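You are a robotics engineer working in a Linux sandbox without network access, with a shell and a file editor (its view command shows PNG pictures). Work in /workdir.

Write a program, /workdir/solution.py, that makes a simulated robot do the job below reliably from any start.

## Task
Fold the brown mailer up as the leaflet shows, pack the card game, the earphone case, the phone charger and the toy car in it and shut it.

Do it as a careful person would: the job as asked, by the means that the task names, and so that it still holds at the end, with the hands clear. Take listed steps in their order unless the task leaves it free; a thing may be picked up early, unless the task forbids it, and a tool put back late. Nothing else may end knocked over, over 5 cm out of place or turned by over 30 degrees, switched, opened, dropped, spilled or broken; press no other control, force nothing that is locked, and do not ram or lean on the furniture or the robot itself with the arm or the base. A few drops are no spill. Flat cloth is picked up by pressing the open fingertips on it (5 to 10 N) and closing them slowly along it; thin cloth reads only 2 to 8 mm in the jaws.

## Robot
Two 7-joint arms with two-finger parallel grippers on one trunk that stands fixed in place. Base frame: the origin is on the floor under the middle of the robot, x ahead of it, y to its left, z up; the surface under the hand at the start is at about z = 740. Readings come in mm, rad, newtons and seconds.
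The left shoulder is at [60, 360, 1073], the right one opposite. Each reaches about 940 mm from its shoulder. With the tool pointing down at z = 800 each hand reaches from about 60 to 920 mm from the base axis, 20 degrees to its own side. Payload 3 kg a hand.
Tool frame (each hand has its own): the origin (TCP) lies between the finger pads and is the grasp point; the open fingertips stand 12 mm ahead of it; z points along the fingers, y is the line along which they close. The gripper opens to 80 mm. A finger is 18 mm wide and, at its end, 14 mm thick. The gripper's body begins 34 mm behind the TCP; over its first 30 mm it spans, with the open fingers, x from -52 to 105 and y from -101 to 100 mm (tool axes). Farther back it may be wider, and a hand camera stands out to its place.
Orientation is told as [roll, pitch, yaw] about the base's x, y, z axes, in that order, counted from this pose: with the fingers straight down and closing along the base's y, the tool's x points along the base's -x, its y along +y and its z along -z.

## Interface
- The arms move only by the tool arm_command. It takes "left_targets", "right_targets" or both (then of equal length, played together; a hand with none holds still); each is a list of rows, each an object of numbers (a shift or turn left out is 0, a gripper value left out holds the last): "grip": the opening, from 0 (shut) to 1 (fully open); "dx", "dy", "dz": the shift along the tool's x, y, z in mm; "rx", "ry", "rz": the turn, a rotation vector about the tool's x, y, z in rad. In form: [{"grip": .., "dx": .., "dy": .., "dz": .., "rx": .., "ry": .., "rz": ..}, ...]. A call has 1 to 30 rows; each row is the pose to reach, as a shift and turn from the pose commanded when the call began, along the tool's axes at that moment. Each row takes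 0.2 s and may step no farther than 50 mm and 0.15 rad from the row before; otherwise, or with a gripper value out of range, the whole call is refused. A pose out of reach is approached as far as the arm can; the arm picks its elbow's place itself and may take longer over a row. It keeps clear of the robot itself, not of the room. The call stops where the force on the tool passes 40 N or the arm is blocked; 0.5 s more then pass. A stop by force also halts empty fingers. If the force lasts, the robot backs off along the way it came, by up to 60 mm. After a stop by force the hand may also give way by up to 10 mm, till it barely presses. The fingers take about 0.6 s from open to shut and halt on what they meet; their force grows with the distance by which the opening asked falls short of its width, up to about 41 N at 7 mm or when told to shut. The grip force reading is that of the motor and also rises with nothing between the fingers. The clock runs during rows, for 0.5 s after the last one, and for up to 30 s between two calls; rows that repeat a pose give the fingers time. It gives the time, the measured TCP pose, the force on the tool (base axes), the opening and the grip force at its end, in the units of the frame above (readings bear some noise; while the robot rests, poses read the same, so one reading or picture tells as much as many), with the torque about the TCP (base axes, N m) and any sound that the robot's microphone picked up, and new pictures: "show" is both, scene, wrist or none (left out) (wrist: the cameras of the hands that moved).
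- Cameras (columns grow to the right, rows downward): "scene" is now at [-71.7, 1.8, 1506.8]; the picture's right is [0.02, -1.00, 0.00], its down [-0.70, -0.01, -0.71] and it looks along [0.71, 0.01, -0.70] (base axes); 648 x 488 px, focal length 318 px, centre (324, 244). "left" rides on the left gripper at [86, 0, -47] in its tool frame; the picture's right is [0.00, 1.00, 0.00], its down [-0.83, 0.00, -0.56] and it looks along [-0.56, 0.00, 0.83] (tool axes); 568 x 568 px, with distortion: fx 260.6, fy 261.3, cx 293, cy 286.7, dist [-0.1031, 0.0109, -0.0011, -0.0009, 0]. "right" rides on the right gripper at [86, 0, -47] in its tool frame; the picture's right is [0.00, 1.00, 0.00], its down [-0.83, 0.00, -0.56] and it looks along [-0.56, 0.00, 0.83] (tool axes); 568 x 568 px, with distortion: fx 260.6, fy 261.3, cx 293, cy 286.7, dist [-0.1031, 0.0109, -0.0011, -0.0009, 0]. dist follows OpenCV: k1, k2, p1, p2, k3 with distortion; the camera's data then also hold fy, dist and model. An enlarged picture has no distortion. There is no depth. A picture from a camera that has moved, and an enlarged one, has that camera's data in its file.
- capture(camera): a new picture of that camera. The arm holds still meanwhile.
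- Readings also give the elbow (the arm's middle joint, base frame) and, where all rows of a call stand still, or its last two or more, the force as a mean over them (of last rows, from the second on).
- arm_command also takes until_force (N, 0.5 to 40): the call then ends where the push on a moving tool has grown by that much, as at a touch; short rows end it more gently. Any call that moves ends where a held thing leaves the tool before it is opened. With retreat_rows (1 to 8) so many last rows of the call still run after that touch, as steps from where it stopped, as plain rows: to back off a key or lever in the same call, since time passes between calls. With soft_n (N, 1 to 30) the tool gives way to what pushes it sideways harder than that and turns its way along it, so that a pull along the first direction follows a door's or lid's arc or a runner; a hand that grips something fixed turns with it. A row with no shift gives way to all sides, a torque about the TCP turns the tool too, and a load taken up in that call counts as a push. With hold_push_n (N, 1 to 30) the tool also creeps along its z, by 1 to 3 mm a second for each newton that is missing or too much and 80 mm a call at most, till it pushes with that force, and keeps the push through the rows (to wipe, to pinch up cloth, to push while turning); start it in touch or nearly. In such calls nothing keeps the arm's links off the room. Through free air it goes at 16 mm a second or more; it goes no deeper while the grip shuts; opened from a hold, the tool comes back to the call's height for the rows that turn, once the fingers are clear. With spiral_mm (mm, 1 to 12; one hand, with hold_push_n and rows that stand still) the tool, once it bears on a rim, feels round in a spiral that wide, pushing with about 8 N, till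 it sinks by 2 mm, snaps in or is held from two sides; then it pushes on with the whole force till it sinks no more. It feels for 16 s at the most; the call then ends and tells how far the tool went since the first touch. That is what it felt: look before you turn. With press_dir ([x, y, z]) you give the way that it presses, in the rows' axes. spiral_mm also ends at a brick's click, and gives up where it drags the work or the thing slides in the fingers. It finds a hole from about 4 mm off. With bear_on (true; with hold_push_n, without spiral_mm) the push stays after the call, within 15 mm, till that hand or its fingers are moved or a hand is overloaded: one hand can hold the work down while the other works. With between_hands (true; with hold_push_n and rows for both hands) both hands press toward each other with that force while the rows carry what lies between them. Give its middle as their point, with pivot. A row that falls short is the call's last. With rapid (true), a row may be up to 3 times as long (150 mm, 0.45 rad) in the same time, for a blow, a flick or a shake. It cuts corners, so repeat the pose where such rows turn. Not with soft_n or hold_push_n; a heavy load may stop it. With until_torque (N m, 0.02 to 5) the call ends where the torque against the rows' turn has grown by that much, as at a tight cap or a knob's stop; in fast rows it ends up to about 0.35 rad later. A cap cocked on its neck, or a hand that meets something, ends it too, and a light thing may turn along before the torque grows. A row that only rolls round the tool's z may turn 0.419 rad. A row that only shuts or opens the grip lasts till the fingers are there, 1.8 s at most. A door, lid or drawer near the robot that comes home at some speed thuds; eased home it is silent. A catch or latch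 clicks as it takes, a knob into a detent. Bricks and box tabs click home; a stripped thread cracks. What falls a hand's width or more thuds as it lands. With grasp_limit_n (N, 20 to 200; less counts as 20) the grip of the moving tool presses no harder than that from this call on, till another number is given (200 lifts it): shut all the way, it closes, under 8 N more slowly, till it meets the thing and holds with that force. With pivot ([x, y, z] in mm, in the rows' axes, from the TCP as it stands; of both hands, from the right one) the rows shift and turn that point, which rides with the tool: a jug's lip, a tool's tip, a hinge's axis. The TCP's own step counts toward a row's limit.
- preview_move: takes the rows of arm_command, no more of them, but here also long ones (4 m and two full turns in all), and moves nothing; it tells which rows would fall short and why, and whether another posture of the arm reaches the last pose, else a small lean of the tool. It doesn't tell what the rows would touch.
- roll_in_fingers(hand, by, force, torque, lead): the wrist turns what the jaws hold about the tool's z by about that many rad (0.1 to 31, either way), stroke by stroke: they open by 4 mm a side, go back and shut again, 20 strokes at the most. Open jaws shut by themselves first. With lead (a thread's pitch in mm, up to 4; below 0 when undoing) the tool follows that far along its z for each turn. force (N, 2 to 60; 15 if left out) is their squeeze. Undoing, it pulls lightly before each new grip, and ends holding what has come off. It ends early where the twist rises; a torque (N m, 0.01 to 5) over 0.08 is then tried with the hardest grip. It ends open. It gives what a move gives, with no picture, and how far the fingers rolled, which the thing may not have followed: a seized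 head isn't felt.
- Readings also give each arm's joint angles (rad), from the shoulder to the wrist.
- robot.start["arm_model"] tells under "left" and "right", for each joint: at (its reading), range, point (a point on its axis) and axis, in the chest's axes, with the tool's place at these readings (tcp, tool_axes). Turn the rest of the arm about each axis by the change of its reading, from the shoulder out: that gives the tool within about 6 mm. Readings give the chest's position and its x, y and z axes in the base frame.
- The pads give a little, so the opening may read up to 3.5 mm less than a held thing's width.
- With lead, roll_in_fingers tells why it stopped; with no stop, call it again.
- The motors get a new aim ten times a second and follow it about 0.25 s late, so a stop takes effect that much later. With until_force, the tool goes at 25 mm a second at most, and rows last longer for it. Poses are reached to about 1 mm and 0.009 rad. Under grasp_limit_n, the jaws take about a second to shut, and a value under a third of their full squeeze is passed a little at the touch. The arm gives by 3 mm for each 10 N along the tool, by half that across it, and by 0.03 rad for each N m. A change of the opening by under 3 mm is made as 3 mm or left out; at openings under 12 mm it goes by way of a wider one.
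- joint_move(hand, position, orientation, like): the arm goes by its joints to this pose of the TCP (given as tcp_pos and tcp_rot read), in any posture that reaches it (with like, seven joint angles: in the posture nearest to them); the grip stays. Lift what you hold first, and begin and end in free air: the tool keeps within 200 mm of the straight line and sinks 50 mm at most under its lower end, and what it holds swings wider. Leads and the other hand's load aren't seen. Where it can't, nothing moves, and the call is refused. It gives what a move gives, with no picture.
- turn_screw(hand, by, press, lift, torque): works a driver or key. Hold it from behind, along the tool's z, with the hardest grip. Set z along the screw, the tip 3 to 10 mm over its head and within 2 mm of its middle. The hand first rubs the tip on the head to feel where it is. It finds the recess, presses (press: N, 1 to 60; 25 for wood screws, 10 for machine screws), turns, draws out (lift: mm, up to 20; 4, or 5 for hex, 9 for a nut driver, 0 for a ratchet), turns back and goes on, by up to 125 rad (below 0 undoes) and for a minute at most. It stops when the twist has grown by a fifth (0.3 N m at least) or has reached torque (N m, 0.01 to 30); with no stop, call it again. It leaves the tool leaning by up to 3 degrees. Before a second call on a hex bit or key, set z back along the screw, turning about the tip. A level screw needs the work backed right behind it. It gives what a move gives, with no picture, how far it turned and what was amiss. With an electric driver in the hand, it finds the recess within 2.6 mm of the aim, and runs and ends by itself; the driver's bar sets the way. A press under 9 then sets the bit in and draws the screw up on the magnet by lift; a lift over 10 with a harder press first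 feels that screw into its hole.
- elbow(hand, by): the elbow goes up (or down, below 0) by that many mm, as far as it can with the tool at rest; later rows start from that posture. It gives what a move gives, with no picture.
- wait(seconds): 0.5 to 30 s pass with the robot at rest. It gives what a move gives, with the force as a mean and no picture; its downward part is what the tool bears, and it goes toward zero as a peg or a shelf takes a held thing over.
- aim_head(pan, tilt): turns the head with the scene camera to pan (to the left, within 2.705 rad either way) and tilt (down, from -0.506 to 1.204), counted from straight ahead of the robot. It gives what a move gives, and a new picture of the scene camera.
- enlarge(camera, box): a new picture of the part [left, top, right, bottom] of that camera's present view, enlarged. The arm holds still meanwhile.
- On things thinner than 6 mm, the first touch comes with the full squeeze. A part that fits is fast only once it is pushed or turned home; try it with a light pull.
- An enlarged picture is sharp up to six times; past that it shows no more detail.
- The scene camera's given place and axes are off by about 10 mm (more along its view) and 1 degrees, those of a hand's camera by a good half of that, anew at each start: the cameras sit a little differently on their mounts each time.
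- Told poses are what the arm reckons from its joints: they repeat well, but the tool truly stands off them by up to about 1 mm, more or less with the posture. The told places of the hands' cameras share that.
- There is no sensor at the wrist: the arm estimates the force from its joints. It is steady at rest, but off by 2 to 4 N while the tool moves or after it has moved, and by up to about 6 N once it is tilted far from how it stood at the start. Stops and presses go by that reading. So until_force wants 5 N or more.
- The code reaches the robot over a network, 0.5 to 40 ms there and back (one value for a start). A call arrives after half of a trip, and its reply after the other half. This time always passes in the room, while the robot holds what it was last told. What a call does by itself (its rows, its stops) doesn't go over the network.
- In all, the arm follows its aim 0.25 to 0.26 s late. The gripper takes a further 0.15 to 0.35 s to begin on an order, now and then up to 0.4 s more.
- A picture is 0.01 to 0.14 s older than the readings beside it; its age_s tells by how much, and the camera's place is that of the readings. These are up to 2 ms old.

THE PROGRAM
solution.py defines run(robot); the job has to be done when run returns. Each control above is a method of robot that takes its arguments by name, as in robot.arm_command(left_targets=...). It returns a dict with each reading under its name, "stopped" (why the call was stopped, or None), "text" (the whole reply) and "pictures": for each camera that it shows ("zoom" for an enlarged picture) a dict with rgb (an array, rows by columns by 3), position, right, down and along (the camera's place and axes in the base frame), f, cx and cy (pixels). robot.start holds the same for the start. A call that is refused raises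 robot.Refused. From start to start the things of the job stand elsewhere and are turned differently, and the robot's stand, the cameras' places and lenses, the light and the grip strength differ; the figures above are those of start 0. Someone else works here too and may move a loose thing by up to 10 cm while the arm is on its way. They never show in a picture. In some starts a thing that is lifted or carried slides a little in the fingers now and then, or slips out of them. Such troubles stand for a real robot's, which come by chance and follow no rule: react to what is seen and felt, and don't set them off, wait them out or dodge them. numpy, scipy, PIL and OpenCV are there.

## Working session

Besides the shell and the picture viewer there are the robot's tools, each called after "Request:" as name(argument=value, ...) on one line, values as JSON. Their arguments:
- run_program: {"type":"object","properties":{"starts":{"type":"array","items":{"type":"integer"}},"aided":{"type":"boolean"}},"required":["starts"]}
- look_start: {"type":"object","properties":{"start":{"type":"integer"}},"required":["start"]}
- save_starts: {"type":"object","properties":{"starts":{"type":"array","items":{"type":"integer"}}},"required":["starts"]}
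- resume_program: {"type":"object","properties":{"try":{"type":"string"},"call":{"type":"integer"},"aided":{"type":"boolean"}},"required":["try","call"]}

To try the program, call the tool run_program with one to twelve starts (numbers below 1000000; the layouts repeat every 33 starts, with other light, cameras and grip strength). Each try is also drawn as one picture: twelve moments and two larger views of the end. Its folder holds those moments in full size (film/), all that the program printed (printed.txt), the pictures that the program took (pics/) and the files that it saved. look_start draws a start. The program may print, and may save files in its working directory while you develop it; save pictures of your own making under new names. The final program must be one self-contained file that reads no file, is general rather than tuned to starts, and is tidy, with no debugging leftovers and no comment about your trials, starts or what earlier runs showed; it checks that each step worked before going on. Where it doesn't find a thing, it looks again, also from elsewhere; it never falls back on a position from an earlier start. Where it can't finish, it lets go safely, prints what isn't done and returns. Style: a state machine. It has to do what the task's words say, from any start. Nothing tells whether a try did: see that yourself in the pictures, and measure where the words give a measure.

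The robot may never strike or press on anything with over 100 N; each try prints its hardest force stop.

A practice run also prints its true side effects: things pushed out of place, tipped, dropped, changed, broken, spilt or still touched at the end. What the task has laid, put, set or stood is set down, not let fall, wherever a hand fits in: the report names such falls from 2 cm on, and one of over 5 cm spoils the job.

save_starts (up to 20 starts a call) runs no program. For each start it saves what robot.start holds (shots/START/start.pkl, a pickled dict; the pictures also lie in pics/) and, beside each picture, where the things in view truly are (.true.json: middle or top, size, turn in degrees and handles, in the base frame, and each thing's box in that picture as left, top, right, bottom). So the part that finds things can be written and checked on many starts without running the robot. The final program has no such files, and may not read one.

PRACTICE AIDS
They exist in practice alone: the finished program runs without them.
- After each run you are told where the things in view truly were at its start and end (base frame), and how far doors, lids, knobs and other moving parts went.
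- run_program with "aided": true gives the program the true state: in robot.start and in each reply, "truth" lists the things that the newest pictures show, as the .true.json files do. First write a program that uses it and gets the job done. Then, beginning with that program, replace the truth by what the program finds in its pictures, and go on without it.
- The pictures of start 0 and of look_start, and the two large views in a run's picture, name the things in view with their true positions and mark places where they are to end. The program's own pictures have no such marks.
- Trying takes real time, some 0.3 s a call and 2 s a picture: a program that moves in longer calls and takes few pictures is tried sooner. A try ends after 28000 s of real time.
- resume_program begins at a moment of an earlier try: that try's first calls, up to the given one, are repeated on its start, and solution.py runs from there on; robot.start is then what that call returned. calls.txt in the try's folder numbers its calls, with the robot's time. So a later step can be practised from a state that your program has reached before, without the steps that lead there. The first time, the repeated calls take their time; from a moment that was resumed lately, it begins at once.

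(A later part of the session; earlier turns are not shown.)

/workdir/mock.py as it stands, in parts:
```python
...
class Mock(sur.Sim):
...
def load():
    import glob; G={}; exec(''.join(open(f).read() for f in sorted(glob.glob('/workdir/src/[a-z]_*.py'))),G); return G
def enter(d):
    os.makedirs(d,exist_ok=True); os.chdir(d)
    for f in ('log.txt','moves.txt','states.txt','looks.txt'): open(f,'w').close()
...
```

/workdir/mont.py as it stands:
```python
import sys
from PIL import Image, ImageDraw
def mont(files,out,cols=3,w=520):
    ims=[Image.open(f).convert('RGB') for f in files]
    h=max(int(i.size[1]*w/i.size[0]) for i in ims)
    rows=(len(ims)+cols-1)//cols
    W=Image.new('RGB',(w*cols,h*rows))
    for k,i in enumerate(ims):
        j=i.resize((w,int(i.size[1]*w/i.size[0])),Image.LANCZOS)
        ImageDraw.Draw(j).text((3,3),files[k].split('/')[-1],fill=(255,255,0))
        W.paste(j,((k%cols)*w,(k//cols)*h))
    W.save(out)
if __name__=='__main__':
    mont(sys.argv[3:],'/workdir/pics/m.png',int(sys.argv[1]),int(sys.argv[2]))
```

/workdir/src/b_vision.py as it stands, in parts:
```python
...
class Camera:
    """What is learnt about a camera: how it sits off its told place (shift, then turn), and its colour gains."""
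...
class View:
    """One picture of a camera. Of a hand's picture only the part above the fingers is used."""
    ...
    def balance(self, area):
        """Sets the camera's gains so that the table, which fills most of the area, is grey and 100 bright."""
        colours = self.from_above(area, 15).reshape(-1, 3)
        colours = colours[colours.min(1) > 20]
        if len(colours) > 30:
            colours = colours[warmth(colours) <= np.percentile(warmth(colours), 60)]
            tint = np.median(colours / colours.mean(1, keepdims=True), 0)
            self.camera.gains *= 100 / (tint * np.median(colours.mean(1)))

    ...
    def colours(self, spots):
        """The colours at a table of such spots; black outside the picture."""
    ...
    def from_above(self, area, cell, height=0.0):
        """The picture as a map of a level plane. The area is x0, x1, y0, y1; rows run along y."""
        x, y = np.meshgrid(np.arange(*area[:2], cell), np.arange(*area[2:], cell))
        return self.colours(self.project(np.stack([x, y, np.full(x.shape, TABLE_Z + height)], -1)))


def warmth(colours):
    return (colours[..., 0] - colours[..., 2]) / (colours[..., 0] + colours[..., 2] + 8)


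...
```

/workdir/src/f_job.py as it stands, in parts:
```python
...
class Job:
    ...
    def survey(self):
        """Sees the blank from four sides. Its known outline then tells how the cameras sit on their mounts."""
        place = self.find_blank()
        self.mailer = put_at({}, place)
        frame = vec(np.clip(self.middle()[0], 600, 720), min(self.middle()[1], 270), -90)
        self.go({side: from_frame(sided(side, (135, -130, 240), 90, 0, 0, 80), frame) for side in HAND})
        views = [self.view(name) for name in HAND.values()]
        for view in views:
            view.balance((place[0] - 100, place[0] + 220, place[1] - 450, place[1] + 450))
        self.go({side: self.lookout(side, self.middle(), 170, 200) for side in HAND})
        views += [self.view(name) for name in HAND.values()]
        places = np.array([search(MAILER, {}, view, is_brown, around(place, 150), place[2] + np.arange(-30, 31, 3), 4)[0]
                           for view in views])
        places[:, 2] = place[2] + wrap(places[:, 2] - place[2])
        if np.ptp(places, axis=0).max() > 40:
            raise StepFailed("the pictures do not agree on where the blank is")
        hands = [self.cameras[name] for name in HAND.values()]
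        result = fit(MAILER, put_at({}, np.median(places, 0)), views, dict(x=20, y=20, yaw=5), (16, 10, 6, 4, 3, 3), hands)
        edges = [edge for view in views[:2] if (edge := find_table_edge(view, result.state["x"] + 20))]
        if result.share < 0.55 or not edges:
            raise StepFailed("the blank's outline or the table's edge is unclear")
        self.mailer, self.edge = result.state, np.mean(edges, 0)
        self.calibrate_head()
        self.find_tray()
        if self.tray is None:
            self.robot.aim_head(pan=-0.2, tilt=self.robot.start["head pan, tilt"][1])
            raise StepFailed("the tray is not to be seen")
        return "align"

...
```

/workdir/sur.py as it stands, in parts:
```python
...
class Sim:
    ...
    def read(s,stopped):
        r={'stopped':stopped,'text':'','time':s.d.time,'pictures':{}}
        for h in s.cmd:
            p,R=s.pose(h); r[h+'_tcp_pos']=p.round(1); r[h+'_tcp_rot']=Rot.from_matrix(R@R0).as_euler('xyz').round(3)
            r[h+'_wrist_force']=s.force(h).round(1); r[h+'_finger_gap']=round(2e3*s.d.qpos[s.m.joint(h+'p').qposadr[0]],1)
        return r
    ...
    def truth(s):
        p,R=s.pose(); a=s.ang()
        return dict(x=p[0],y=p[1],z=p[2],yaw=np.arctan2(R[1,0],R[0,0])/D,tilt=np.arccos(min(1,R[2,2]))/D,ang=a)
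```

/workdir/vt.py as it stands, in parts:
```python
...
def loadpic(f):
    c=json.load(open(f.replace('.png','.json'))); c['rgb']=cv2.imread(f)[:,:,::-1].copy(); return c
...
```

```bash
cd /workdir && cat src/z_dev.py mk.py mock.py
```

```text
# ================================================================ development only
import time as _time, pickle as _pickle, base64 as _b64, traceback as _tb
np.set_printoptions(precision=1, suppress=True, linewidth=250)
DEV = dict(stop=None, override=True, resume=None, zoom=True)
_NAMES = {"front wall": "front", "back wall": "back", "lid": "lid", "tuck flap": "tuck"}
for _n in HAND.values():
    _NAMES.update({f"{_n} outer wall": f"{_n} wall", f"{_n} wall top": f"{_n} top", f"{_n} inner wall": f"{_n} inner wall",
                   f"{_n} front ear": f"{_n} front ear", f"{_n} back ear": f"{_n} back ear", f"{_n} lid wing": f"{_n} wing"})
def _short(n): return n if " " not in n else n[0].upper() + "".join(w[:2] for w in n.split()[1:])
def log(*a, f="log.txt"):
    with open(f, "a") as o: print(*a, file=o)
class _Halt(BaseException): pass
class Spy:
    def __init__(s, robot):
        s.r, s.start, s.Refused, s.n, s.things, s.t, s.aided = robot, robot.start, robot.Refused, 0, {}, robot.start["time"], "truth" in robot.start
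    def __getattr__(s, name):
        def call(**k):
            r = getattr(s.r, name)(**k); s.n += 1; s.t = r.get("time", s.t)
            if name in ("capture", "enlarge", "aim_head"):
                for t in r.get("truth", []): s.things[t["name"]] = t
            else:
                extra = [l[:230] for l in r["text"].split("\n") if l and not l.startswith(("left_", "right_", "time:", "chest ", "head ", "left joints allow", "right joints allow"))]
                if extra: log("      TXT", s.n, extra)
                log(s.n, "%.1f" % s.t, *[f"{h[0]} {np.array(r[h+'_tcp_pos'])} F{np.array(r[h+'_wrist_force']).round()} g{r[h+'_finger_gap']:.0f} q{np.array(r.get(h+'_joint angles', []))}" for h in HAND.values()], f="moves.txt")
            return r
        return call
    def mailer(s):
        st = {_NAMES[n[13:]]: t["now"] for n, t in s.things.items() if n[13:] in _NAMES}
        m = s.things.get("brown mailer")
        if m: st.update(x=m["centre"][0], y=m["centre"][1], yaw=m["yaw"], tilt=m.get("tilt", 0))
        return st
def _show(st): return " ".join("%s=%.0f" % (_short(k), v) for k, v in st.items() if abs(v) > 2.5)
def _zoom(job, tag):
    spy = job.robot
    if not DEV["zoom"] or job.mailer is None: return
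    if not hasattr(job, "scene"): job.scene = View(job.cameras["scene"], spy.capture(camera="scene")["pictures"]["scene"])
    u, v = job.scene.project(vec(*job.middle(), 800)) + job.scene.centre
    spy.enlarge(camera="scene", box=[int(u - 100), int(v - 75), int(u + 100), int(v + 75)])
    if tag: log("   ", tag, "#%d t%.0f" % (spy.n, spy.t), "g%.0f/%.0f" % (job.arms.gap(LEFT), job.arms.gap(RIGHT)), _show(spy.mailer()))
class DevJob(Job):
    def measure(s, views, other_shapes=()):
        before, t = dict(s.mailer), _time.process_time(); ok = Job.measure(s, views, other_shapes); t = _time.process_time() - t
        _zoom(s, ""); tr = s.robot.mailer(); F = fit(MAILER, s.mailer, views, dict(x=1), (3,))
        err = {k: wrap(s.mailer.get(k, 0) - v) for k, v in tr.items() if k != "tilt"}
        log("    look #%d t%.0f" % (s.robot.n, s.robot.t), "ok" if ok else "LOST", "%.2f" % F.share, "cpu%.1f" % t, _show(tr or s.mailer), "| ERR", *["%.1f" % err.get(k, 0) for k in ("x", "y", "yaw")], _show({k: v for k, v in err.items() if abs(v) > 4}))
        log(_b64.b64encode(_pickle.dumps((s.robot.n, before, s.loose, other_shapes, tr, {k: vars(c) for k, c in s.cameras.items()}))).decode(), f="looks.txt")
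        if DEV["override"] and tr and (not ok or max(abs(err.get(k, 0)) for k in ("x", "y", "yaw")) > 3.5 or max(abs(err.get(k, 0)) for k in ("front", "back", "lid")) > 7):
            log("    OVERRIDE"); tr.pop("tilt", 0); s.mailer.update({k: v for k, v in tr.items() if k in s.mailer or abs(v) > 3}); s.arms.place = place_of(s.mailer); return True
        return ok
    def spot(s, item, view, area, floor):
        p = Job.spot(s, item, view, area, floor); t = s.robot.things.get(item.name)
        tp = t and vec(*t["centre"][:2], t["yaw"] + 90 * (item.name == "card game"))
        log("    spot #%d" % s.robot.n, item.name, p, t and (t["centre"], t["yaw"], t.get("tilt")), "ERR" if t and p is not None else "", *([into_frame(p, tp), "%.0f" % (wrap(2 * (p[2] - tp[2])) / 2)] if t and p is not None else []))
        return p
    def carry(s, station): log("    station", station, "tray", s.tray); Job.carry(s, station)
    def let_go(s): log("    FAILED", _tb.format_exc().splitlines()[-1][:300]); _zoom(s, "failed"); Job.let_go(s)
def _state(name):
    def state(s):
        keep = {k: v for k, v in vars(s).items() if k not in ("robot", "arms", "cameras", "scene")}
        log(s.robot.n, name, _b64.b64encode(_pickle.dumps((name, keep, {k: vars(c) for k, c in s.cameras.items()}, s.arms.place))).decode(), f="states.txt")
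        log(name.upper(), s.packed or "", "#%d t%.0f" % (s.robot.n, s.robot.t), *(["edge", s.edge * (1, 57), "tray", s.tray] if name == "align" else []))
        if name == DEV["stop"]: raise _Halt()
        return getattr(Job, name)(s)
    return state
for _n in Job.TO_DO: setattr(DevJob, _n, _state(_n))
def _watched(f):
    def g(arms, *a, **k):
        r = f(arms, *a, **k)
        if isinstance(arms, Arms): _zoom(_JOB[0], f.__name__)
        return r
    return g
for _n in ("fold_ears", "roll_side", "latch_side", "fold_wings", "fold_tuck"): globals()[_n] = _watched(globals()[_n])
_JOB = [None]
def run(robot):
    job = _JOB[0] = DevJob(Spy(robot))
    if DEV["resume"]:
        job.robot.n, blob = DEV["resume"]; name, keep, cams, job.arms.place = _pickle.loads(_b64.b64decode(blob)); vars(job).update(keep)
        for k, c in cams.items(): vars(job.cameras[k]).update(c)
        job.survey = lambda: name
    try: job.run()
    except _Halt: print("halted")
    except Exception: log(_tb.format_exc()); print(_tb.format_exc()[-600:])
"""mk.py final | mk.py [stop=state] [override=0] [resume=RUN:CALL] -> solution.py"""
import sys,glob,time
src=''.join(open(f).read() for f in sorted(glob.glob('/workdir/src/[a-f]_*.py')))
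if sys.argv[1:]!=['final']:
    src+=open('/workdir/src/z_dev.py').read()
    for a in sys.argv[1:]:
        k,v=a.split('=')
        if k=='resume':
            run,call=v.split(':'); l=[l.split() for l in open(f'/workdir/runs/{run}/states.txt') if l.split()[0]==call][-1]; src+=f'DEV["resume"]=({call},"{l[2]}")\n'
        else: src+=f'DEV["{k}"]={int(v) if v.isdigit() else repr(v)}\n'
open('/workdir/solution.py','w').write(src); compile(src,'s','exec'); print(len(src.splitlines()),'lines',time.ctime())
"""the stand-in with cameras, tray and items: python mock.py LAYOUT [stop]"""
import sys,os,pickle,numpy as np,cv2,sur,ik
from sur import Rot,D
LAY=pickle.load(open('/workdir/lay.pkl','rb'))
for L in LAY: L['edge']=min((428,478,528),key=lambda e:abs(e-L['edge']))
sur.ITEMS['phone charger']=((46,36,20),.03,'.95 .95 .95'); sur.ITEMS['earphone case']=((56,44,20),.03,'.15 .15 .15')
LONG={'F':'front wall','B':'back wall','lid':'lid','tuck':'tuck flap'}
for k,n in (('L','left'),('R','right')): LONG.update({k+'o':n+' outer wall',k+'t':n+' wall top',k+'i':n+' inner wall',k+'Fe':n+' front ear',k+'Be':n+' back ear',k+'w':n+' lid wing'})
class Mock(sur.Sim):
    def __init__(s,i,**kw):
        L=LAY[i]; x,y,w=L['tray']; xml=getattr(sur,'xml0',sur.xml); sur.xml0=xml
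        tray=f'<body name="tray" pos="{x/1e3} {y/1e3} .74" euler="0 0 {w}">'+''.join(f'<geom name="tray{k}" type="box" pos="{p}" size="{z}" rgba=".8 .58 .3 1"/>' for k,(p,z) in enumerate((('0 0 .0025','.09 .1125 .0025'),('.0875 0 .008','.0025 .1125 .008'),('-.0875 0 .008','.0025 .1125 .008'),('0 .11 .008','.09 .0025 .008'),('0 -.11 .008','.09 .0025 .008'))))+'</body>'
        sur.xml=lambda P:xml(P).replace('</worldbody>',tray+'</worldbody>').replace('.5 .56 .56 1','.55 .55 .55 1')
        kw.setdefault('pose',tuple(L['m'])); kw.setdefault('items',{n:(p[0],p[1],745.2+sur.ITEMS[n][0][2]/2,p[2]) for n,p in L['items'].items()})
        super().__init__(edge=L['edge'],mup=1.1,**kw); r=np.random.default_rng(i); s.err={c:(r.normal(0,3,3),Rot.from_rotvec(r.normal(0,.3*D,3)).as_matrix()) for c in ('left','right','scene')}
        s.pan,s.tilt=.1,.8; s.start.update({'head pan, tilt':[.1,.8],'truth':[]}); s.nl=len(s.latched); s.pics=[]; s.hook=None
    def arm_command(s,**k):
        if s.hook: s.hook(s,k)
        r=super().arm_command(**k)
        if len(s.latched)>s.nl: r['text']='heard: click, click'; s.nl=len(s.latched)
        if r['stopped']: r['text']='stopped: '+r['stopped']
        return r
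    def aim_head(s,pan,tilt): s.pan,s.tilt=pan,tilt; return s.capture('scene')
    def enlarge(s,camera,box):
        bad={k:v for k,v in s.touch.items() if v>1 and ('.' in k.split('>')[1] or 'tray' in k or k.split('.')[1][:3] not in('pad','tip','fin'))}
        if bad: open('log.txt','a').write('      touch '+' '.join('%s:%.0f'%kv for kv in bad.items())+'\n')
        s.touch={}; s.snap('%.0f'%s.d.time,az=-60,el=35,dist=800); return dict(s.read(None),truth=s.things())
    def things(s):
        q=s.truth(); out=[dict(name='brown mailer',centre=[q['x'],q['y'],q['z']],yaw=q['yaw'],tilt=q['tilt'])]+[dict(name='brown mailer '+LONG[k],now=v) for k,v in q['ang'].items()]
        for n in s.P['items']: p,R=s.pose(n); out.append(dict(name=n,centre=p.round(1).tolist(),yaw=round(np.arctan2(R[1,0],R[0,0])/D),tilt=round(np.arccos(min(1,R[2,2]))/D)))
        return out
    def capture(s,camera):
        if camera=='scene':
            o=np.array([-71.7,1.8,1506.8]); A=(Rot.from_euler('ZY',[s.pan,s.tilt]).as_matrix()@np.array([[0,-1,0],[0,0,-1],[1,0,0.]]).T).T; W,H,f=648,488,318
        else:
            p,R=s.pose(camera); o=p+R@[86,0,-47]; A=np.array([[0,1,0],[-.829,0,-.559],[-.559,0,.829]])@R.T; W,H,f=568,568,260
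        e,E=s.err[camera]; ot=(o+e@A)/1e3; At=E@A; im=np.full((H*2,W*2,3),(60,40,30),np.uint8); polys=[]
        for g,(pts,eq) in enumerate(s.hulls()):
            name=s.m.geom(g).name; Rg=s.d.geom_xmat[g].reshape(3,3); P=pts@Rg.T+s.d.geom_xpos[g]
            if name=='table':
                x0,x1,y0,y1=P[:,0].min(),P[:,0].max(),-.5,1.1
                for x in np.arange(x0,x1,.05):
                    for y in np.arange(y0,y1,.05): polys.append((-1e3,np.array([[x+a,y+b,.74] for a in (0,.0505) for b in (0,.0505)]),(135,135,135)))
            elif not name.startswith(camera+'.'):
                hand='.' in name; inside=name in sur.ITEMS
                polys.append((P[:,2].mean()+(.05 if inside else 0)+hand*.1-(.02 if name.startswith('tray') else 0),P,tuple(s.m.geom_rgba[g][:3]*225)))
        for _,P,c in sorted(polys,key=lambda t:t[0]):
            q=(P-ot)@At.T
            if q[:,2].min()>.02: cv2.fillConvexPoly(im,cv2.convexHull(np.int32(((q[:,:2]/q[:,2:]*f+(W/2,H/2))*2-.5)*16)),c,shift=4)
        im=cv2.resize(im,(W,H),interpolation=cv2.INTER_AREA); s.pics.append(im)
        return dict(s.read(None),truth=s.things(),pictures={camera:dict(rgb=im,position=o,right=A[0],down=A[1],along=A[2],f=f,cx=W/2,cy=H/2)})
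def margins(s):
    out=[]
    for t,cmd in s.track[::3]:
        for h,(p,R) in cmd.items():
            m=ik.ARM[h].margin(p,R)[0]
            if m<.12: out.append('%s t%.0f %s %.1f'%(h[0],t,p.round().astype(int).tolist(),m))
    return out
def load():
    import glob; G={}; exec(''.join(open(f).read() for f in sorted(glob.glob('/workdir/src/[a-z]_*.py'))),G); return G
def enter(d):
    os.makedirs(d,exist_ok=True); os.chdir(d)
    for f in ('log.txt','moves.txt','states.txt','looks.txt'): open(f,'w').close()
if __name__=='__main__':
    i=int(sys.argv[1]); enter(f'/workdir/mock/{i}'); G=load(); G['DEV'].update(stop=(sys.argv[2:] or [None])[0]); s=Mock(i); G['run'](s)
    print(open('log.txt').read()); print('IK',margins(s)); s.film(6,'film.png')
```

```bash
cd /workdir && sed -i 's/tuple(s.m.geom_rgba\[g\]\[:3\]\*225)/tuple(map(float,s.m.geom_rgba[g][:3]*225))/' mock.py && (time timeout 570 python mock.py 16 > o1.txt 2>&1 & time timeout 570 python mock.py 7 > o2.txt 2>&1; wait); cut -c1-260 o1.txt; echo ======; cut -c1-260 o2.txt
```

```text
Trouble with finding the mailer: the pictures do not agree on where the blank is
Trouble with finding the mailer: the pictures do not agree on where the blank is
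Trouble with finding the mailer: the pictures do not agree on where the blank is
Trouble with finding the mailer: the pictures do not agree on where the blank is
Not done: finding the mailer, laying the blank at the table's edge, folding the front wall, folding the back wall, folding the left side, folding the right side, packing the four things, shutting the lid
SURVEY  #0 t0
    FAILED StepFailed: the pictures do not agree on where the blank is
    failed #9 t6 g80/80 x=562 y=345 yaw=-93
SURVEY  #11 t10
    FAILED StepFailed: the pictures do not agree on where the blank is
    failed #19 t16 g80/80 x=562 y=345 yaw=-93
SURVEY  #21 t20
    FAILED StepFailed: the pictures do not agree on where the blank is
    failed #29 t27 g80/80 x=562 y=345 yaw=-93
SURVEY  #31 t31
    FAILED StepFailed: the pictures do not agree on where the blank is
    failed #39 t37 g80/80 x=562 y=345 yaw=-93

IK []
======
Trouble with finding the mailer: the pictures do not agree on where the blank is
Trouble with finding the mailer: the pictures do not agree on where the blank is
Trouble with finding the mailer: the pictures do not agree on where the blank is
Trouble with finding the mailer: the pictures do not agree on where the blank is
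Not done: finding the mailer, laying the blank at the table's edge, folding the front wall, folding the back wall, folding the left side, folding the right side, packing the four things, shutting the lid
SURVEY  #0 t0
    FAILED StepFailed: the pictures do not agree on where the blank is
    failed #9 t6 g80/80 x=697 y=344 yaw=-26
SURVEY  #11 t10
    FAILED StepFailed: the pictures do not agree on where the blank is
    failed #19 t16 g80/80 x=697 y=344 yaw=-26
SURVEY  #21 t20
    FAILED StepFailed: the pictures do not agree on where the blank is
    failed #29 t27 g80/80 x=697 y=344 yaw=-26
SURVEY  #31 t31
    FAILED StepFailed: the pictures do not agree on where the blank is
    failed #39 t37 g80/80 x=697 y=344 yaw=-26

IK []
real	0m28.578s
user	0m28.232s
sys	0m0.180s

real	0m34.505s
user	1m2.372s
sys	0m0.322s
```

```bash
cd /workdir && cat > m1.py <<'E'
import mock,numpy as np,cv2
from PIL import Image
mock.enter('/workdir/mock/16'); G=mock.load(); s=mock.Mock(16); job=G['DevJob'](G['Spy'](s)); G['_JOB'][0]=job
try: job.survey()
except Exception as e: print(e)
Image.fromarray(np.hstack([cv2.resize(p,(400,400)) for p in s.pics])).save('/workdir/pics/m.png')
E
python m1.py
```

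```text
the pictures do not agree on where the blank is
```

View /workdir/pics/m.png

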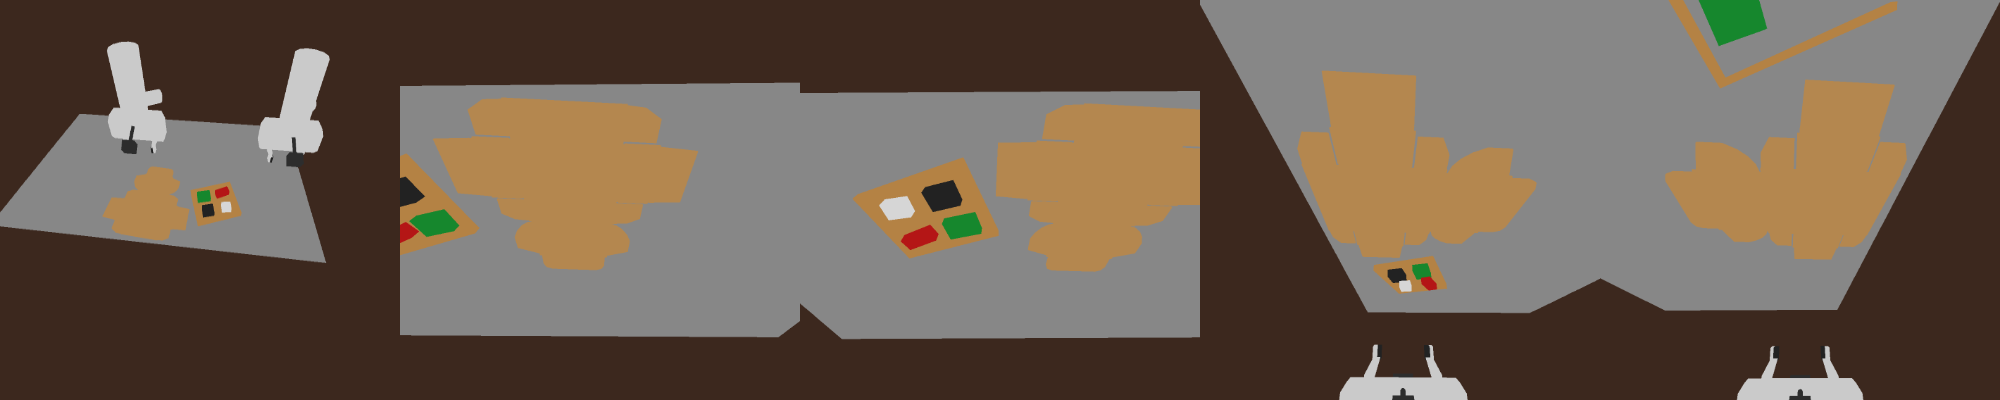

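```bash
cd /workdir && ls runs/037_start16/pics | grep png && python mont.py 3 500 runs/037_start16/pics/000_scene.png runs/037_start16/pics/002_left.png runs/037_start7/pics/002_left.png runs/037_start0/pics/002_left.png runs/037_start9/pics/002_left.png runs/037_start11/pics/002_left.png
```

```text
000_left.png
000_right.png
000_scene.png
002_left.png
003_right.png
006_left.png
007_right.png
008_scene.png
010_right.png
```

```bash
cd /workdir && python mont.py 3 500 runs/037_start16/pics/000_scene.png runs/037_start16/pics/002_left.png runs/037_start7/pics/002_left.png runs/037_start0/pics/002_left.png runs/037_start9/pics/002_left.png runs/037_start11/pics/002_left.png
```

```text
(no output)
```

View /workdir/pics/m.png

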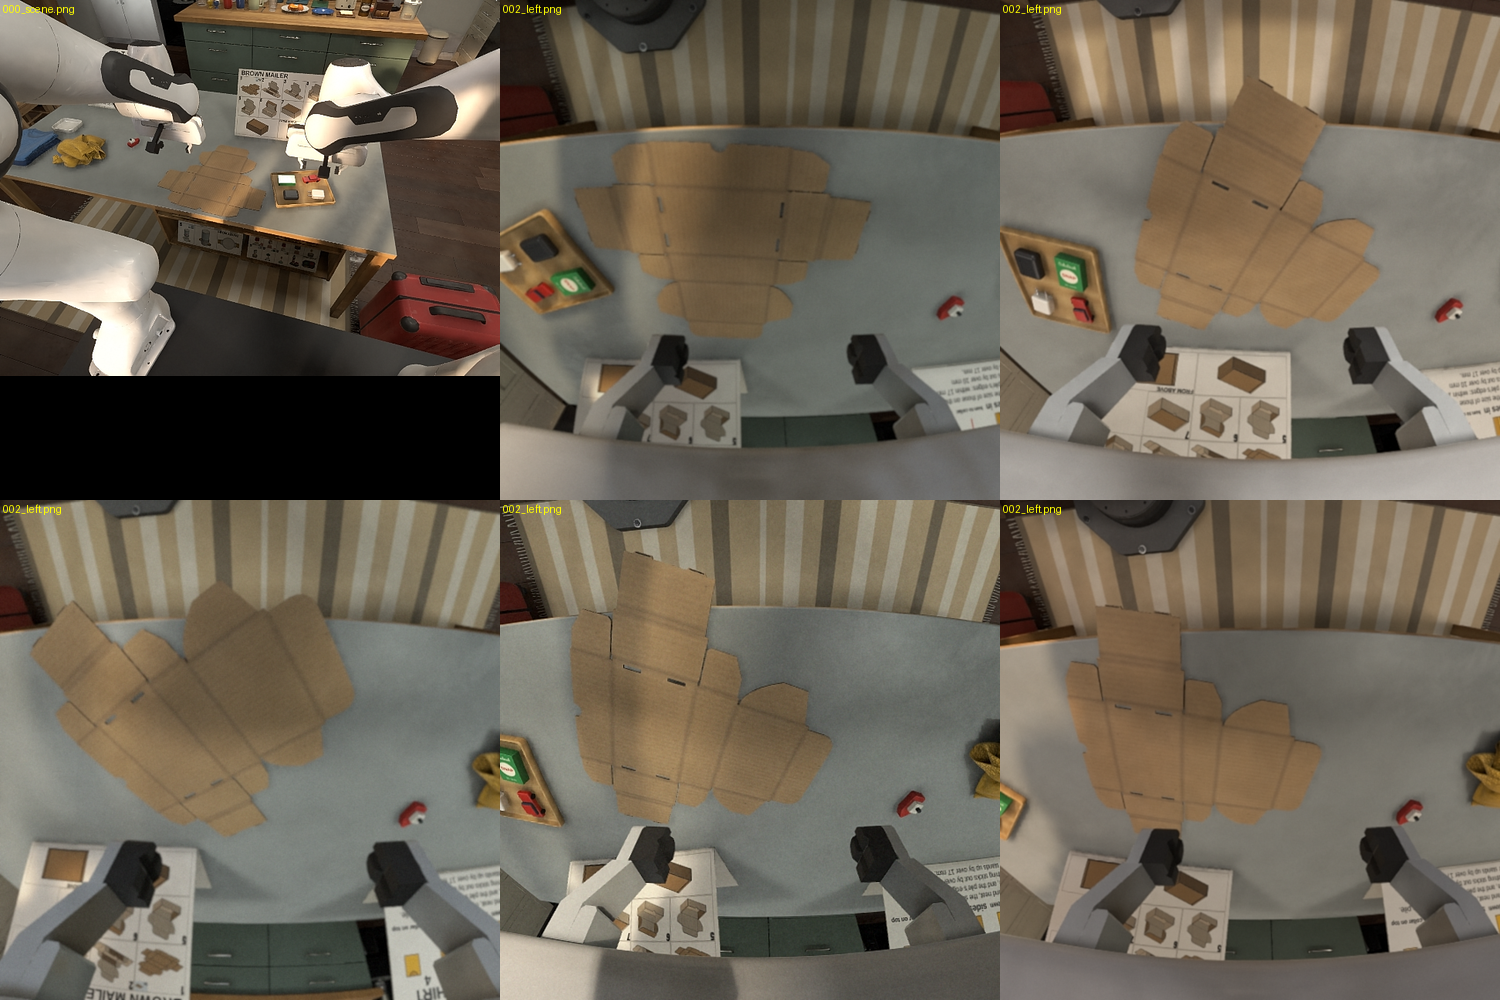

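```bash
cd /workdir && sed -i 's/(60,40,30)/(62,56,52)/' mock.py && python - <<'E'
import re
p='src/f_job.py'; s=open(p).read()
s=s.replace("if np.ptp(places, axis=0).max() > 40:","if (np.abs(places - np.median(places, 0)) < (25, 25, 10)).all(1).sum() < 3:")
open(p,'w').write(s)
E
(time timeout 570 python mock.py 16 > o1.txt 2>&1 & time timeout 570 python mock.py 7 > o2.txt 2>&1; wait); cut -c1-260 o1.txt; echo ======; cut -c1-260 o2.txt
```

```text
Trouble with finding the mailer: the pictures do not agree on where the blank is
Trouble with finding the mailer: the pictures do not agree on where the blank is
Trouble with finding the mailer: the pictures do not agree on where the blank is
Trouble with finding the mailer: the pictures do not agree on where the blank is
Not done: finding the mailer, laying the blank at the table's edge, folding the front wall, folding the back wall, folding the left side, folding the right side, packing the four things, shutting the lid
SURVEY  #0 t0
    FAILED StepFailed: the pictures do not agree on where the blank is
    failed #9 t6 g80/80 x=562 y=345 yaw=-93
SURVEY  #11 t10
    FAILED StepFailed: the pictures do not agree on where the blank is
    failed #19 t16 g80/80 x=562 y=345 yaw=-93
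SURVEY  #21 t20
    FAILED StepFailed: the pictures do not agree on where the blank is
    failed #29 t27 g80/80 x=562 y=345 yaw=-93
SURVEY  #31 t31
    FAILED StepFailed: the pictures do not agree on where the blank is
    failed #39 t37 g80/80 x=562 y=345 yaw=-93

IK []
======
Trouble with finding the mailer: the pictures do not agree on where the blank is
Trouble with finding the mailer: the pictures do not agree on where the blank is
Trouble with finding the mailer: the pictures do not agree on where the blank is
Trouble with finding the mailer: the pictures do not agree on where the blank is
Not done: finding the mailer, laying the blank at the table's edge, folding the front wall, folding the back wall, folding the left side, folding the right side, packing the four things, shutting the lid
SURVEY  #0 t0
    FAILED StepFailed: the pictures do not agree on where the blank is
    failed #9 t6 g80/80 x=697 y=344 yaw=-26
SURVEY  #11 t10
    FAILED StepFailed: the pictures do not agree on where the blank is
    failed #19 t16 g80/80 x=697 y=344 yaw=-26
SURVEY  #21 t20
    FAILED StepFailed: the pictures do not agree on where the blank is
    failed #29 t27 g80/80 x=697 y=344 yaw=-26
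SURVEY  #31 t31
    FAILED StepFailed: the pictures do not agree on where the blank is
    failed #39 t37 g80/80 x=697 y=344 yaw=-26

IK []
real	0m34.937s
user	0m34.296s
sys	0m0.175s

real	0m37.141s
user	0m36.586s
sys	0m0.167s
```

```bash
cd /workdir && cat > m1.py <<'E'
import mock,numpy as np,cv2
from PIL import Image
mock.enter('/workdir/mock/16'); G=mock.load(); s=mock.Mock(16); job=G['DevJob'](G['Spy'](s)); G['_JOB'][0]=job
old=G['search']
def se(*a,**k):
    r=old(*a,**k); print(a[2].camera.name,a[2].camera.gains,r); return r
G['search']=se
print(s.truth())
try: job.survey()
except Exception as e: print(e)
E
python m1.py | cut -c1-300; python -c "
import pickle;L=pickle.load(open('lay.pkl','rb'));print(L[16])"; grep -n "def truth" -A8 sur.py | cut -c1-250; grep -n "def hulls" -A12 sur.py | cut -c1-250
```

```text
{'x': np.float64(561.9999997496444), 'y': np.float64(344.9999998543533), 'z': np.float64(741.399889259102), 'yaw': np.float64(-92.99999998452168), 'tilt': np.float64(8.054484469784713e-06), 'ang': {'F': np.float64(-1.2828662354668437e-05), 'B': np.float64(-2.490950381028968e-05), 'lid': np.float64(-
scene [0.7 0.7 0.7] (array([570., 350., -96.]), 0.8783884048461914)
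left [0.8 0.7 1.1] (array([556., 352., -93.]), 0.8149797916412354)
right [0.6 0.7 1.3] (array([692., 200., -93.]), 0.0006441505975089967)
left [0.8 0.7 1.1] (array([568., 352., -93.]), 0.8952913880348206)
right [0.6 0.7 1.3] (array([ 420.,  200., -126.]), 0.0)
the pictures do not agree on where the blank is
{'edge': np.float64(414.8), 'tray': array([646.25,  -3.25,  19.  ]), 'm': array([562., 345., -93.]), 'items': {'card game': array([669.,  58.,  14.]), 'earphone case': array([594.,  30., 105.]), 'phone charger': array([621., -62.,  99.]), 'toy car': array([701., -39., 115.])}}
203:    def truth(s):
204-        p,R=s.pose(); a=s.ang()
205-        return dict(x=p[0],y=p[1],z=p[2],yaw=np.arctan2(R[1,0],R[0,0])/D,tilt=np.arccos(min(1,R[2,2]))/D,ang=a)
183:    def hulls(s):
184-        if not hasattr(s,'H'):
185-            from scipy.spatial import ConvexHull
186-            s.H=[]; m=s.m; A=np.linspace(0,2*np.pi,12,endpoint=False)
187-            for g in range(m.ngeom):
188-                z=m.geom_size[g]; t=m.geom_type[g]
189-                if t==7: i=m.geom_dataid[g]; P=m.mesh_vert[m.mesh_vertadr[i]:m.mesh_vertadr[i]+m.mesh_vertnum[i]].astype(float)
190-                elif t==6: P=np.array([[a,b,c] for a in (-1,1) for b in (-1,1) for c in (-1,1)])*z
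191-                else: P=np.array([[z[0]*np.cos(a),z[0]*np.sin(a),c*(z[1]+(z[0]*.7 if t==3 else 0))] for a in A for c in (-1,1)])
192-                s.H.append((P,np.unique(ConvexHull(P).equations.round(6),axis=0)))
193-        return s.H
194-    def snap(s,tag='',**kw):
195-        im=s.image(**dict(s.view,**kw)); cv2.putText(im,str(tag),(3,14),0,.45,(0,255,255)); s.frames.append(im)
```

```bash
cd /workdir && cat vt.py | cut -c1-220 && cat v5.py | cut -c1-220
```

```text
"""helpers for offline vision tests"""
import json,pickle,time,sys,glob
exec(open('/workdir/src/a_geometry.py').read()+open('/workdir/src/b_vision.py').read())
np.set_printoptions(precision=2,suppress=True,linewidth=200)
def loadpic(f):
    c=json.load(open(f.replace('.png','.json'))); c['rgb']=cv2.imread(f)[:,:,::-1].copy(); return c
def newcams(): return {c:Camera(c) for c in ('left','right','scene')}
def grid(x0,x1,y0,y1,n=30): return np.array([(x,y,740.) for x in np.linspace(x0,x1,n) for y in np.linspace(y0,y1,n)])
def truth(s):
    th={}
    for cam in ('left','right','scene'):
        for t in json.load(open(f'/workdir/shots/{s}/pics/000_{cam}.true.json'))['things']: th[t['name']]=t
    return th
def overlay(view,shape,state,reach=3,k=1.5,crop=None):
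    h,w=view.rgb.shape[:2]; X,Y=np.meshgrid(np.arange(0,w,1/k),np.arange(0,h,1/k)); sp=np.stack([X,Y],-1)-view.centre
    im=np.ascontiguousarray(np.clip(view.colours(sp)*1.3,0,255).astype(np.uint8)[...,::-1])
    n,s,nm=silhouette(shape,state,view); o,f=find_edges(view,s,nm,reach)
    for p,ff,oo in zip(s,f,o): cv2.circle(im,tuple(np.int32((p+view.centre)*k*16)),16,(0,255,0) if ff and abs(oo)<1.5 else (0,0,255),-1,shift=4)
    return im
def sheet(ims,cols,out='/workdir/pics/m.png'):
    h=max(i.shape[0] for i in ims); w=max(i.shape[1] for i in ims); W=np.zeros((h*((len(ims)+cols-1)//cols),w*cols,3),np.uint8)
    for k,i in enumerate(ims): W[k//cols*h:k//cols*h+i.shape[0],k%cols*w:k%cols*w+i.shape[1]]=i
    cv2.imwrite(out,W)
from vt import *
import pickle
LAY=[]
for s in range(20):
    st=pickle.load(open(f'shots/{s}/start.pkl','rb')); th=truth(s); C=newcams(); v=View(C['scene'],st['pictures']['scene']); v.balance((560,900,-250,600))
    m=th['brown mailer']; tr=vec(*m['centre'][:2],m['yaw']); it=[th[n] for n in ('card game','earphone case','phone charger','toy car')]
    c=np.mean([t['centre'][:2] for t in it],0); ty=it[0]['yaw']+5
    pl,sc=search(MAILER,{},v,is_brown,(400,900,-200,600),range(0,360,6),5)
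    d=pl[:2]-tr[:2]; C['scene'].mount[:3]=v.axes@vec(-d[0],-d[1],0)
    F=fit(MAILER,put_at({},tr),[v],dict(x=.1),(6,4,3,3),(C['scene'],))
    tp,ts=search(TRAY,{},v,is_brown,(450,950,-500,150),range(0,180,4),4,12); e=find_table_edge(v,tr[0]+20)
    print(s,'%.2f'%F.share,C['scene'].mount,'| tray',tp[:2]-c,'%.0f'%(wrap(2*(tp[2]-ty))/2),'%.2f'%ts,'| edge',np.array(e)*(1,57))
    LAY.append(dict(edge=e[0]+e[1]*200,tray=vec(*c,ty),m=tr,items={t['name']:vec(*t['centre'][:2],t['yaw']) for t in it}))
pickle.dump(LAY,open('lay.pkl','wb'))
```

```bash
cd /workdir && cat > v6.py <<'E'
from vt import *
def new(v,area,q=12,w=.08):
    c=v.from_above(area,15).reshape(-1,3); c=c[c.min(1)>20]; warm=warmth(c); k=np.abs(warm-np.percentile(warm,q))<w; c=c[k]
    return 100/(np.median(c/c.mean(1,keepdims=True),0)*np.median(c.mean(1))),k.mean()
for s in (0,7,9,11,16,18):
    m=truth(s)['brown mailer']['centre']
    for f,n in (('002_left','left'),('003_right','right'),('000_scene','scene')):
        v=View(Camera(n),loadpic(f'runs/037_start{s}/pics/{f}.png')); area=(560,900,-250,600) if n=='scene' else (m[0]-100,m[0]+220,m[1]-450,m[1]+450)
        g=new(v,area); v.balance(area); print(s,n,v.camera.gains,g[0],'%.2f'%g[1])
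for s in range(20):
    st=pickle.load(open(f'shots/{s}/start.pkl','rb')); v=View(Camera('scene'),st['pictures']['scene']); g=new(v,(560,900,-250,600)); v.balance((560,900,-250,600)); print(s,(g[0]/v.camera.gains).round(2),end=' ')
E
python v6.py
```

```text
0 left [0.79 0.76 0.8 ] [0.79 0.76 0.8 ] 0.59
0 right [0.75 0.77 0.83] [0.75 0.77 0.83] 0.54
0 scene [0.75 0.79 0.88] [0.74 0.77 0.84] 0.48
7 left [0.77 0.79 0.86] [0.75 0.78 0.84] 0.48
7 right [0.78 0.79 0.88] [0.76 0.77 0.85] 0.39
7 scene [0.77 0.8  0.87] [0.78 0.8  0.87] 0.61
9 left [0.87 0.85 0.92] [0.86 0.84 0.89] 0.47
9 right [0.97 0.98 1.09] [0.95 0.96 1.06] 0.46
9 scene [0.8  0.88 1.01] [0.79 0.87 0.99] 0.49
11 left [0.83 0.87 0.95] [0.83 0.86 0.93] 0.49
11 right [0.88 0.83 0.88] [0.89 0.82 0.85] 0.50
11 scene [0.86 0.83 0.89] [0.86 0.83 0.89] 0.61
16 left [1.02 0.99 1.05] [1.01 0.97 1.03] 0.49
16 right [0.93 0.99 1.15] [0.93 0.95 1.05] 0.36
16 scene [0.79 0.83 0.92] [0.78 0.81 0.9 ] 0.53
18 left [0.69 0.71 0.78] [0.68 0.69 0.76] 0.48
18 right [0.69 0.66 0.69] [0.64 0.61 0.64] 0.41
18 scene [0.76 0.76 0.83] [0.76 0.76 0.83] 0.61
0 [0.99 0.97 0.96] 1 [0.99 0.99 0.99] 2 [1. 1. 1.] 3 [0.99 0.99 0.99] 4 [1. 1. 1.] 5 [0.99 0.99 0.99] 6 [1. 1. 1.] 7 [1. 1. 1.] 8 [1. 1. 1.] 9 [0.99 0.98 0.98] 10 [0.99 0.99 0.99] 11 [1. 1. 1.] 12 [0.99 1.   1.  ] 13 [0.99 0.99 0.99] 14 [1. 1. 1.] 15 [1. 1. 1.] 16 [0.99 0.98 0.97] 17 [1. 1. 1.] 18 [1. 1. 1.] 19 [1.01 1.01 1.01] 
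```

```bash
cd /workdir && python - <<'E'
p='src/b_vision.py'; s=open(p).read()
s=s.replace("colours = colours[warmth(colours) <= np.percentile(warmth(colours), 60)]","colours = colours[np.abs(warmth(colours) - np.percentile(warmth(colours), 12)) < 0.1]")
s=s.replace("so that the table, which fills most of the area, is grey","so that the table, the least warm colour in the area, is grey")
open(p,'w').write(s)
E
(time timeout 570 python mock.py 16 > o1.txt 2>&1 & time timeout 570 python mock.py 7 > o2.txt 2>&1; wait); cut -c1-260 o1.txt; echo ======; cut -c1-260 o2.txt
```

```text
Trouble with laying the blank at the table's edge: a hand was stopped: stopped: force
Trouble with laying the blank at the table's edge: a hand was stopped: stopped: force
Trouble with laying the blank at the table's edge: a hand was stopped: the left hand fell short
Trouble with laying the blank at the table's edge: a hand was stopped: the left hand fell short
Not done: laying the blank at the table's edge, folding the front wall, folding the back wall, folding the left side, folding the right side, packing the four things, shutting the lid
SURVEY  #0 t0
ALIGN  #9 t6 edge [339.   0.] tray [646.  -4.  20.]
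      TXT 11 ['stopped: force']
    FAILED StepFailed: a hand was stopped: stopped: force
    failed #13 t10 g-0/-0 x=550 y=356 yaw=-91
    look #19 t15 ok 1.00 cpu0.2 x=544 y=359 yaw=-92 | ERR -0.1 0.0 0.0 
ALIGN  #19 t15 edge [339.   0.] tray [646.  -4.  20.]
      TXT 21 ['stopped: force']
    FAILED StepFailed: a hand was stopped: stopped: force
    failed #22 t22 g-0/-0 x=422 y=441 yaw=-71
    look #28 t28 ok 0.99 cpu0.2 x=417 y=442 yaw=-71 | ERR -0.1 -0.0 0.0 
ALIGN  #28 t28 edge [339.   0.] tray [646.  -4.  20.]
    look #36 t41 ok 0.99 cpu0.2 x=392 y=339 yaw=-63 | ERR -0.1 -0.1 -0.0 
    look #43 t52 LOST 0.00 cpu0.2 x=-17 y=216 yaw=-72 tilt=29 | ERR 57.7 -25.8 68.7 x=58 y=-26 yaw=69
    OVERRIDE
    look #51 t69 LOST 0.00 cpu0.2 x=-3852 y=-222 yaw=-158 tilt=155 | ERR -61.8 51.9 146.3 x=-62 y=52 yaw=146
    OVERRIDE
    look #72 t165 LOST 0.01 cpu0.2 x=-24739 y=-2392 yaw=66 tilt=94 | ERR -59.0 91.6 135.2 x=-59 y=92 yaw=135
    OVERRIDE
    look #159 t687 LOST 0.00 cpu0.2 x=-138322 y=-14361 yaw=135 tilt=133 | ERR 123.9 -178.7 -68.7 x=124 y=-179 yaw=-69
    OVERRIDE
    FAILED StepFailed: a hand was stopped: the left hand fell short
    failed #189 t871 g-0/80 x=-178192 y=-18572 yaw=-137 tilt=139
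    look #220 t1042 LOST 0.00 cpu1.6 x=-215550 y=-22513 yaw=63 tilt=75 | ERR -171.9 -128.3 72.5 x=-172 y=-128 yaw=73
    OVERRIDE
ALIGN  #220 t1042 edge [339.   0.] tray [646.  -4.  20.]
    FAILED StepFailed: a hand was stopped: the left hand fell short
    failed #292 t1502 g-0/80 x=-315759 y=-33035 yaw=-106 tilt=66

IK ['r t20 [481, 313, 756] -0.9', 'r t20 [468, 328, 756] -0.9', 'r t21 [454, 339, 756] -0.9', 'r t21 [445, 335, 756] -0.9', 'r t22 [449, 339, 758] -0.9', 'r t23 [449, 339, 758] -0.9', 'r t24 [449, 339, 758] -0.9', 'l t53 [256, 343, 901] -0.1', 'l t54 [157, 323
======
WARNING: Nan, Inf or huge value in QACC at DOF 1. The simulation is unstable. Time = 1061.7730.

Trouble with laying the blank at the table's edge: a hand was stopped: stopped: force
The left hand could not draw back: a hand was stopped: stopped: force
The right hand could not draw back: a hand was stopped: stopped: force
Trouble with laying the blank at the table's edge: a hand was stopped: stopped: force
The left hand could not draw back: a hand was stopped: stopped: force
The right hand could not draw back: a hand was stopped: stopped: force
Trouble with laying the blank at the table's edge: a hand was stopped: stopped: force
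The left hand could not draw back: a hand was stopped: stopped: force
The right hand could not draw back: a hand was stopped: stopped: force
Trouble with laying the blank at the table's edge: a hand was stopped: stopped: force
The left hand could not draw back: a hand was stopped: stopped: force
The right hand could not draw back: a hand was stopped: stopped: force
Not done: laying the blank at the table's edge, folding the front wall, folding the back wall, folding the left side, folding the right side, packing the four things, shutting the lid
SURVEY  #0 t0
ALIGN  #9 t6 edge [435.   0.] tray [790.  28.  76.]
    look #18 t21 LOST 0.00 cpu0.2 x=-11 y=-24 yaw=30 tilt=51 | ERR 149.4 -126.4 -56.2 x=149 y=-126 yaw=-56
    OVERRIDE
    look #26 t39 LOST 0.00 cpu0.3 x=-3843 y=-2291 yaw=162 tilt=58 | ERR -7.1 -49.4 -159.8 x=-7 y=-49 yaw=-160
    OVERRIDE
    look #49 t149 LOST 0.00 cpu0.3 x=-26768 y=-16430 yaw=53 tilt=112 | ERR -94.5 79.6 109.1 x=-94 y=80 yaw=109
    OVERRIDE
    look #156 t805 LOST 0.00 cpu0.2 x=-163136 y=-101423 yaw=-148 tilt=80 | ERR -165.8 113.0 -159.3 x=-166 y=113 yaw=-159
    OVERRIDE
      TXT 197 ['stopped: force']
    FAILED StepFailed: a hand was stopped: stopped: force
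      touch left.palm>right.palm:2450630 left.flange>right.palm:1280980 left.flange>right.flange:1438567 left.flange>right.wrist:268930 left.wrist>right.wrist:5502903 left.box>right.box:1101399 left.cam>right.cam:1242964 left.stalk>right.palm:242861 left.stalk
    failed #198 t1 g17/27 front=-22 back=-90 lid=85 tuck=39 Lbaea=-13 Lwa=102 Lto=-35 Linwa=-42 Rbaea=22 Rwa=-47 Rto=-17 Rinwa=3 Rwi=-13 x=927 y=572 yaw=6 tilt=120
      TXT 199 ['stopped: force']
      TXT 200 ['stopped: force']
      TXT 201 ['stopped: force']
    FAILED StepFailed: a hand was stopped: stopped: force
      touch left.palm>right.palm:2410933 left.flange>right.palm:1211479 left.flange>right.flange:1355767 left.flange>right.wrist:296360 left.wrist>right.wrist:5454218 left.box>right.box:999775 left.cam>right.cam:1184649 left.stalk>right.palm:273058 left.stalk>
    failed #202 t2 g20/75 front=-22 back=-86 lid=82 tuck=39 Lbaea=-13 Lwa=95 Lto=-35 Linwa=-42 Rbaea=20 Rwa=-47 Rto=-17 Rinwa=3 Rwi=-13 x=1695 y=1060 yaw=-18 tilt=124
      TXT 203 ['stopped: force']
      TXT 204 ['stopped: force']
      TXT 205 ['stopped: force']
    FAILED StepFailed: a hand was stopped: stopped: force
      touch left.palm>right.palm:2454314 left.flange>right.palm:1432396 left.flange>right.flange:1287964 left.flange>right.wrist:353340 left.wrist>right.wrist:4334305 left.box>right.box:526020 left.cam>right.cam:1155532 left.stalk>right.palm:1009386 left.stalk
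    failed #206 t4 g18/137 front=-22 back=-84 lid=81 tuck=38 Lbaea=-13 Lwa=93 Lto=-35 Linwa=-42 Rbaea=20 Rwa=-47 Rto=-17 Rinwa=3 Rwi=-13 x=2444 y=1536 yaw=-83 tilt=73
      TXT 207 ['stopped: force']
      TXT 208 ['stopped: force']
      TXT 209 ['stopped: force']
    FAILED StepFailed: a hand was stopped: stopped: force
      touch left.palm>right.palm:1605965 left.flange>right.palm:1446516 left.flange>right.flange:100287 left.wrist>right.flange:24749 left.wrist>right.wrist:1895367 left.stalk>right.palm:1508988 left.pilot>right.wrist:424319 left.palm>right.flange:1456416 left
    failed #210 t6 g80/80 front=-22 back=-81 lid=78 tuck=38 Lbaea=-13 Lwa=91 Lto=-35 Linwa=-42 Rbaea=20 Rwa=-47 Rto=-17 Rinwa=3 Rwi=-13 x=3526 y=2192 yaw=-54 tilt=48
      TXT 211 ['stopped: force']
      TXT 212 ['stopped: force']

IK ['l t22 [293, 289, 931] 0.1', 'l t22 [180, 228, 896] -0.5', 'l t23 [66, 166, 861] -0.2', 'l t24 [-47, 105, 765] 0.1', 'l t25 [-34, 108, 756] 0.1', 'l t26 [6, 119, 756] 0.0', 'l t41 [291, 246, 993] 0.1', 'l t42 [176, 176, 988] -0.2', 'l t43 [61, 106, 983] -0
real	2m56.492s
user	2m55.456s
sys	0m0.178s

real	4m4.346s
user	4m2.415s
sys	0m0.329s
```

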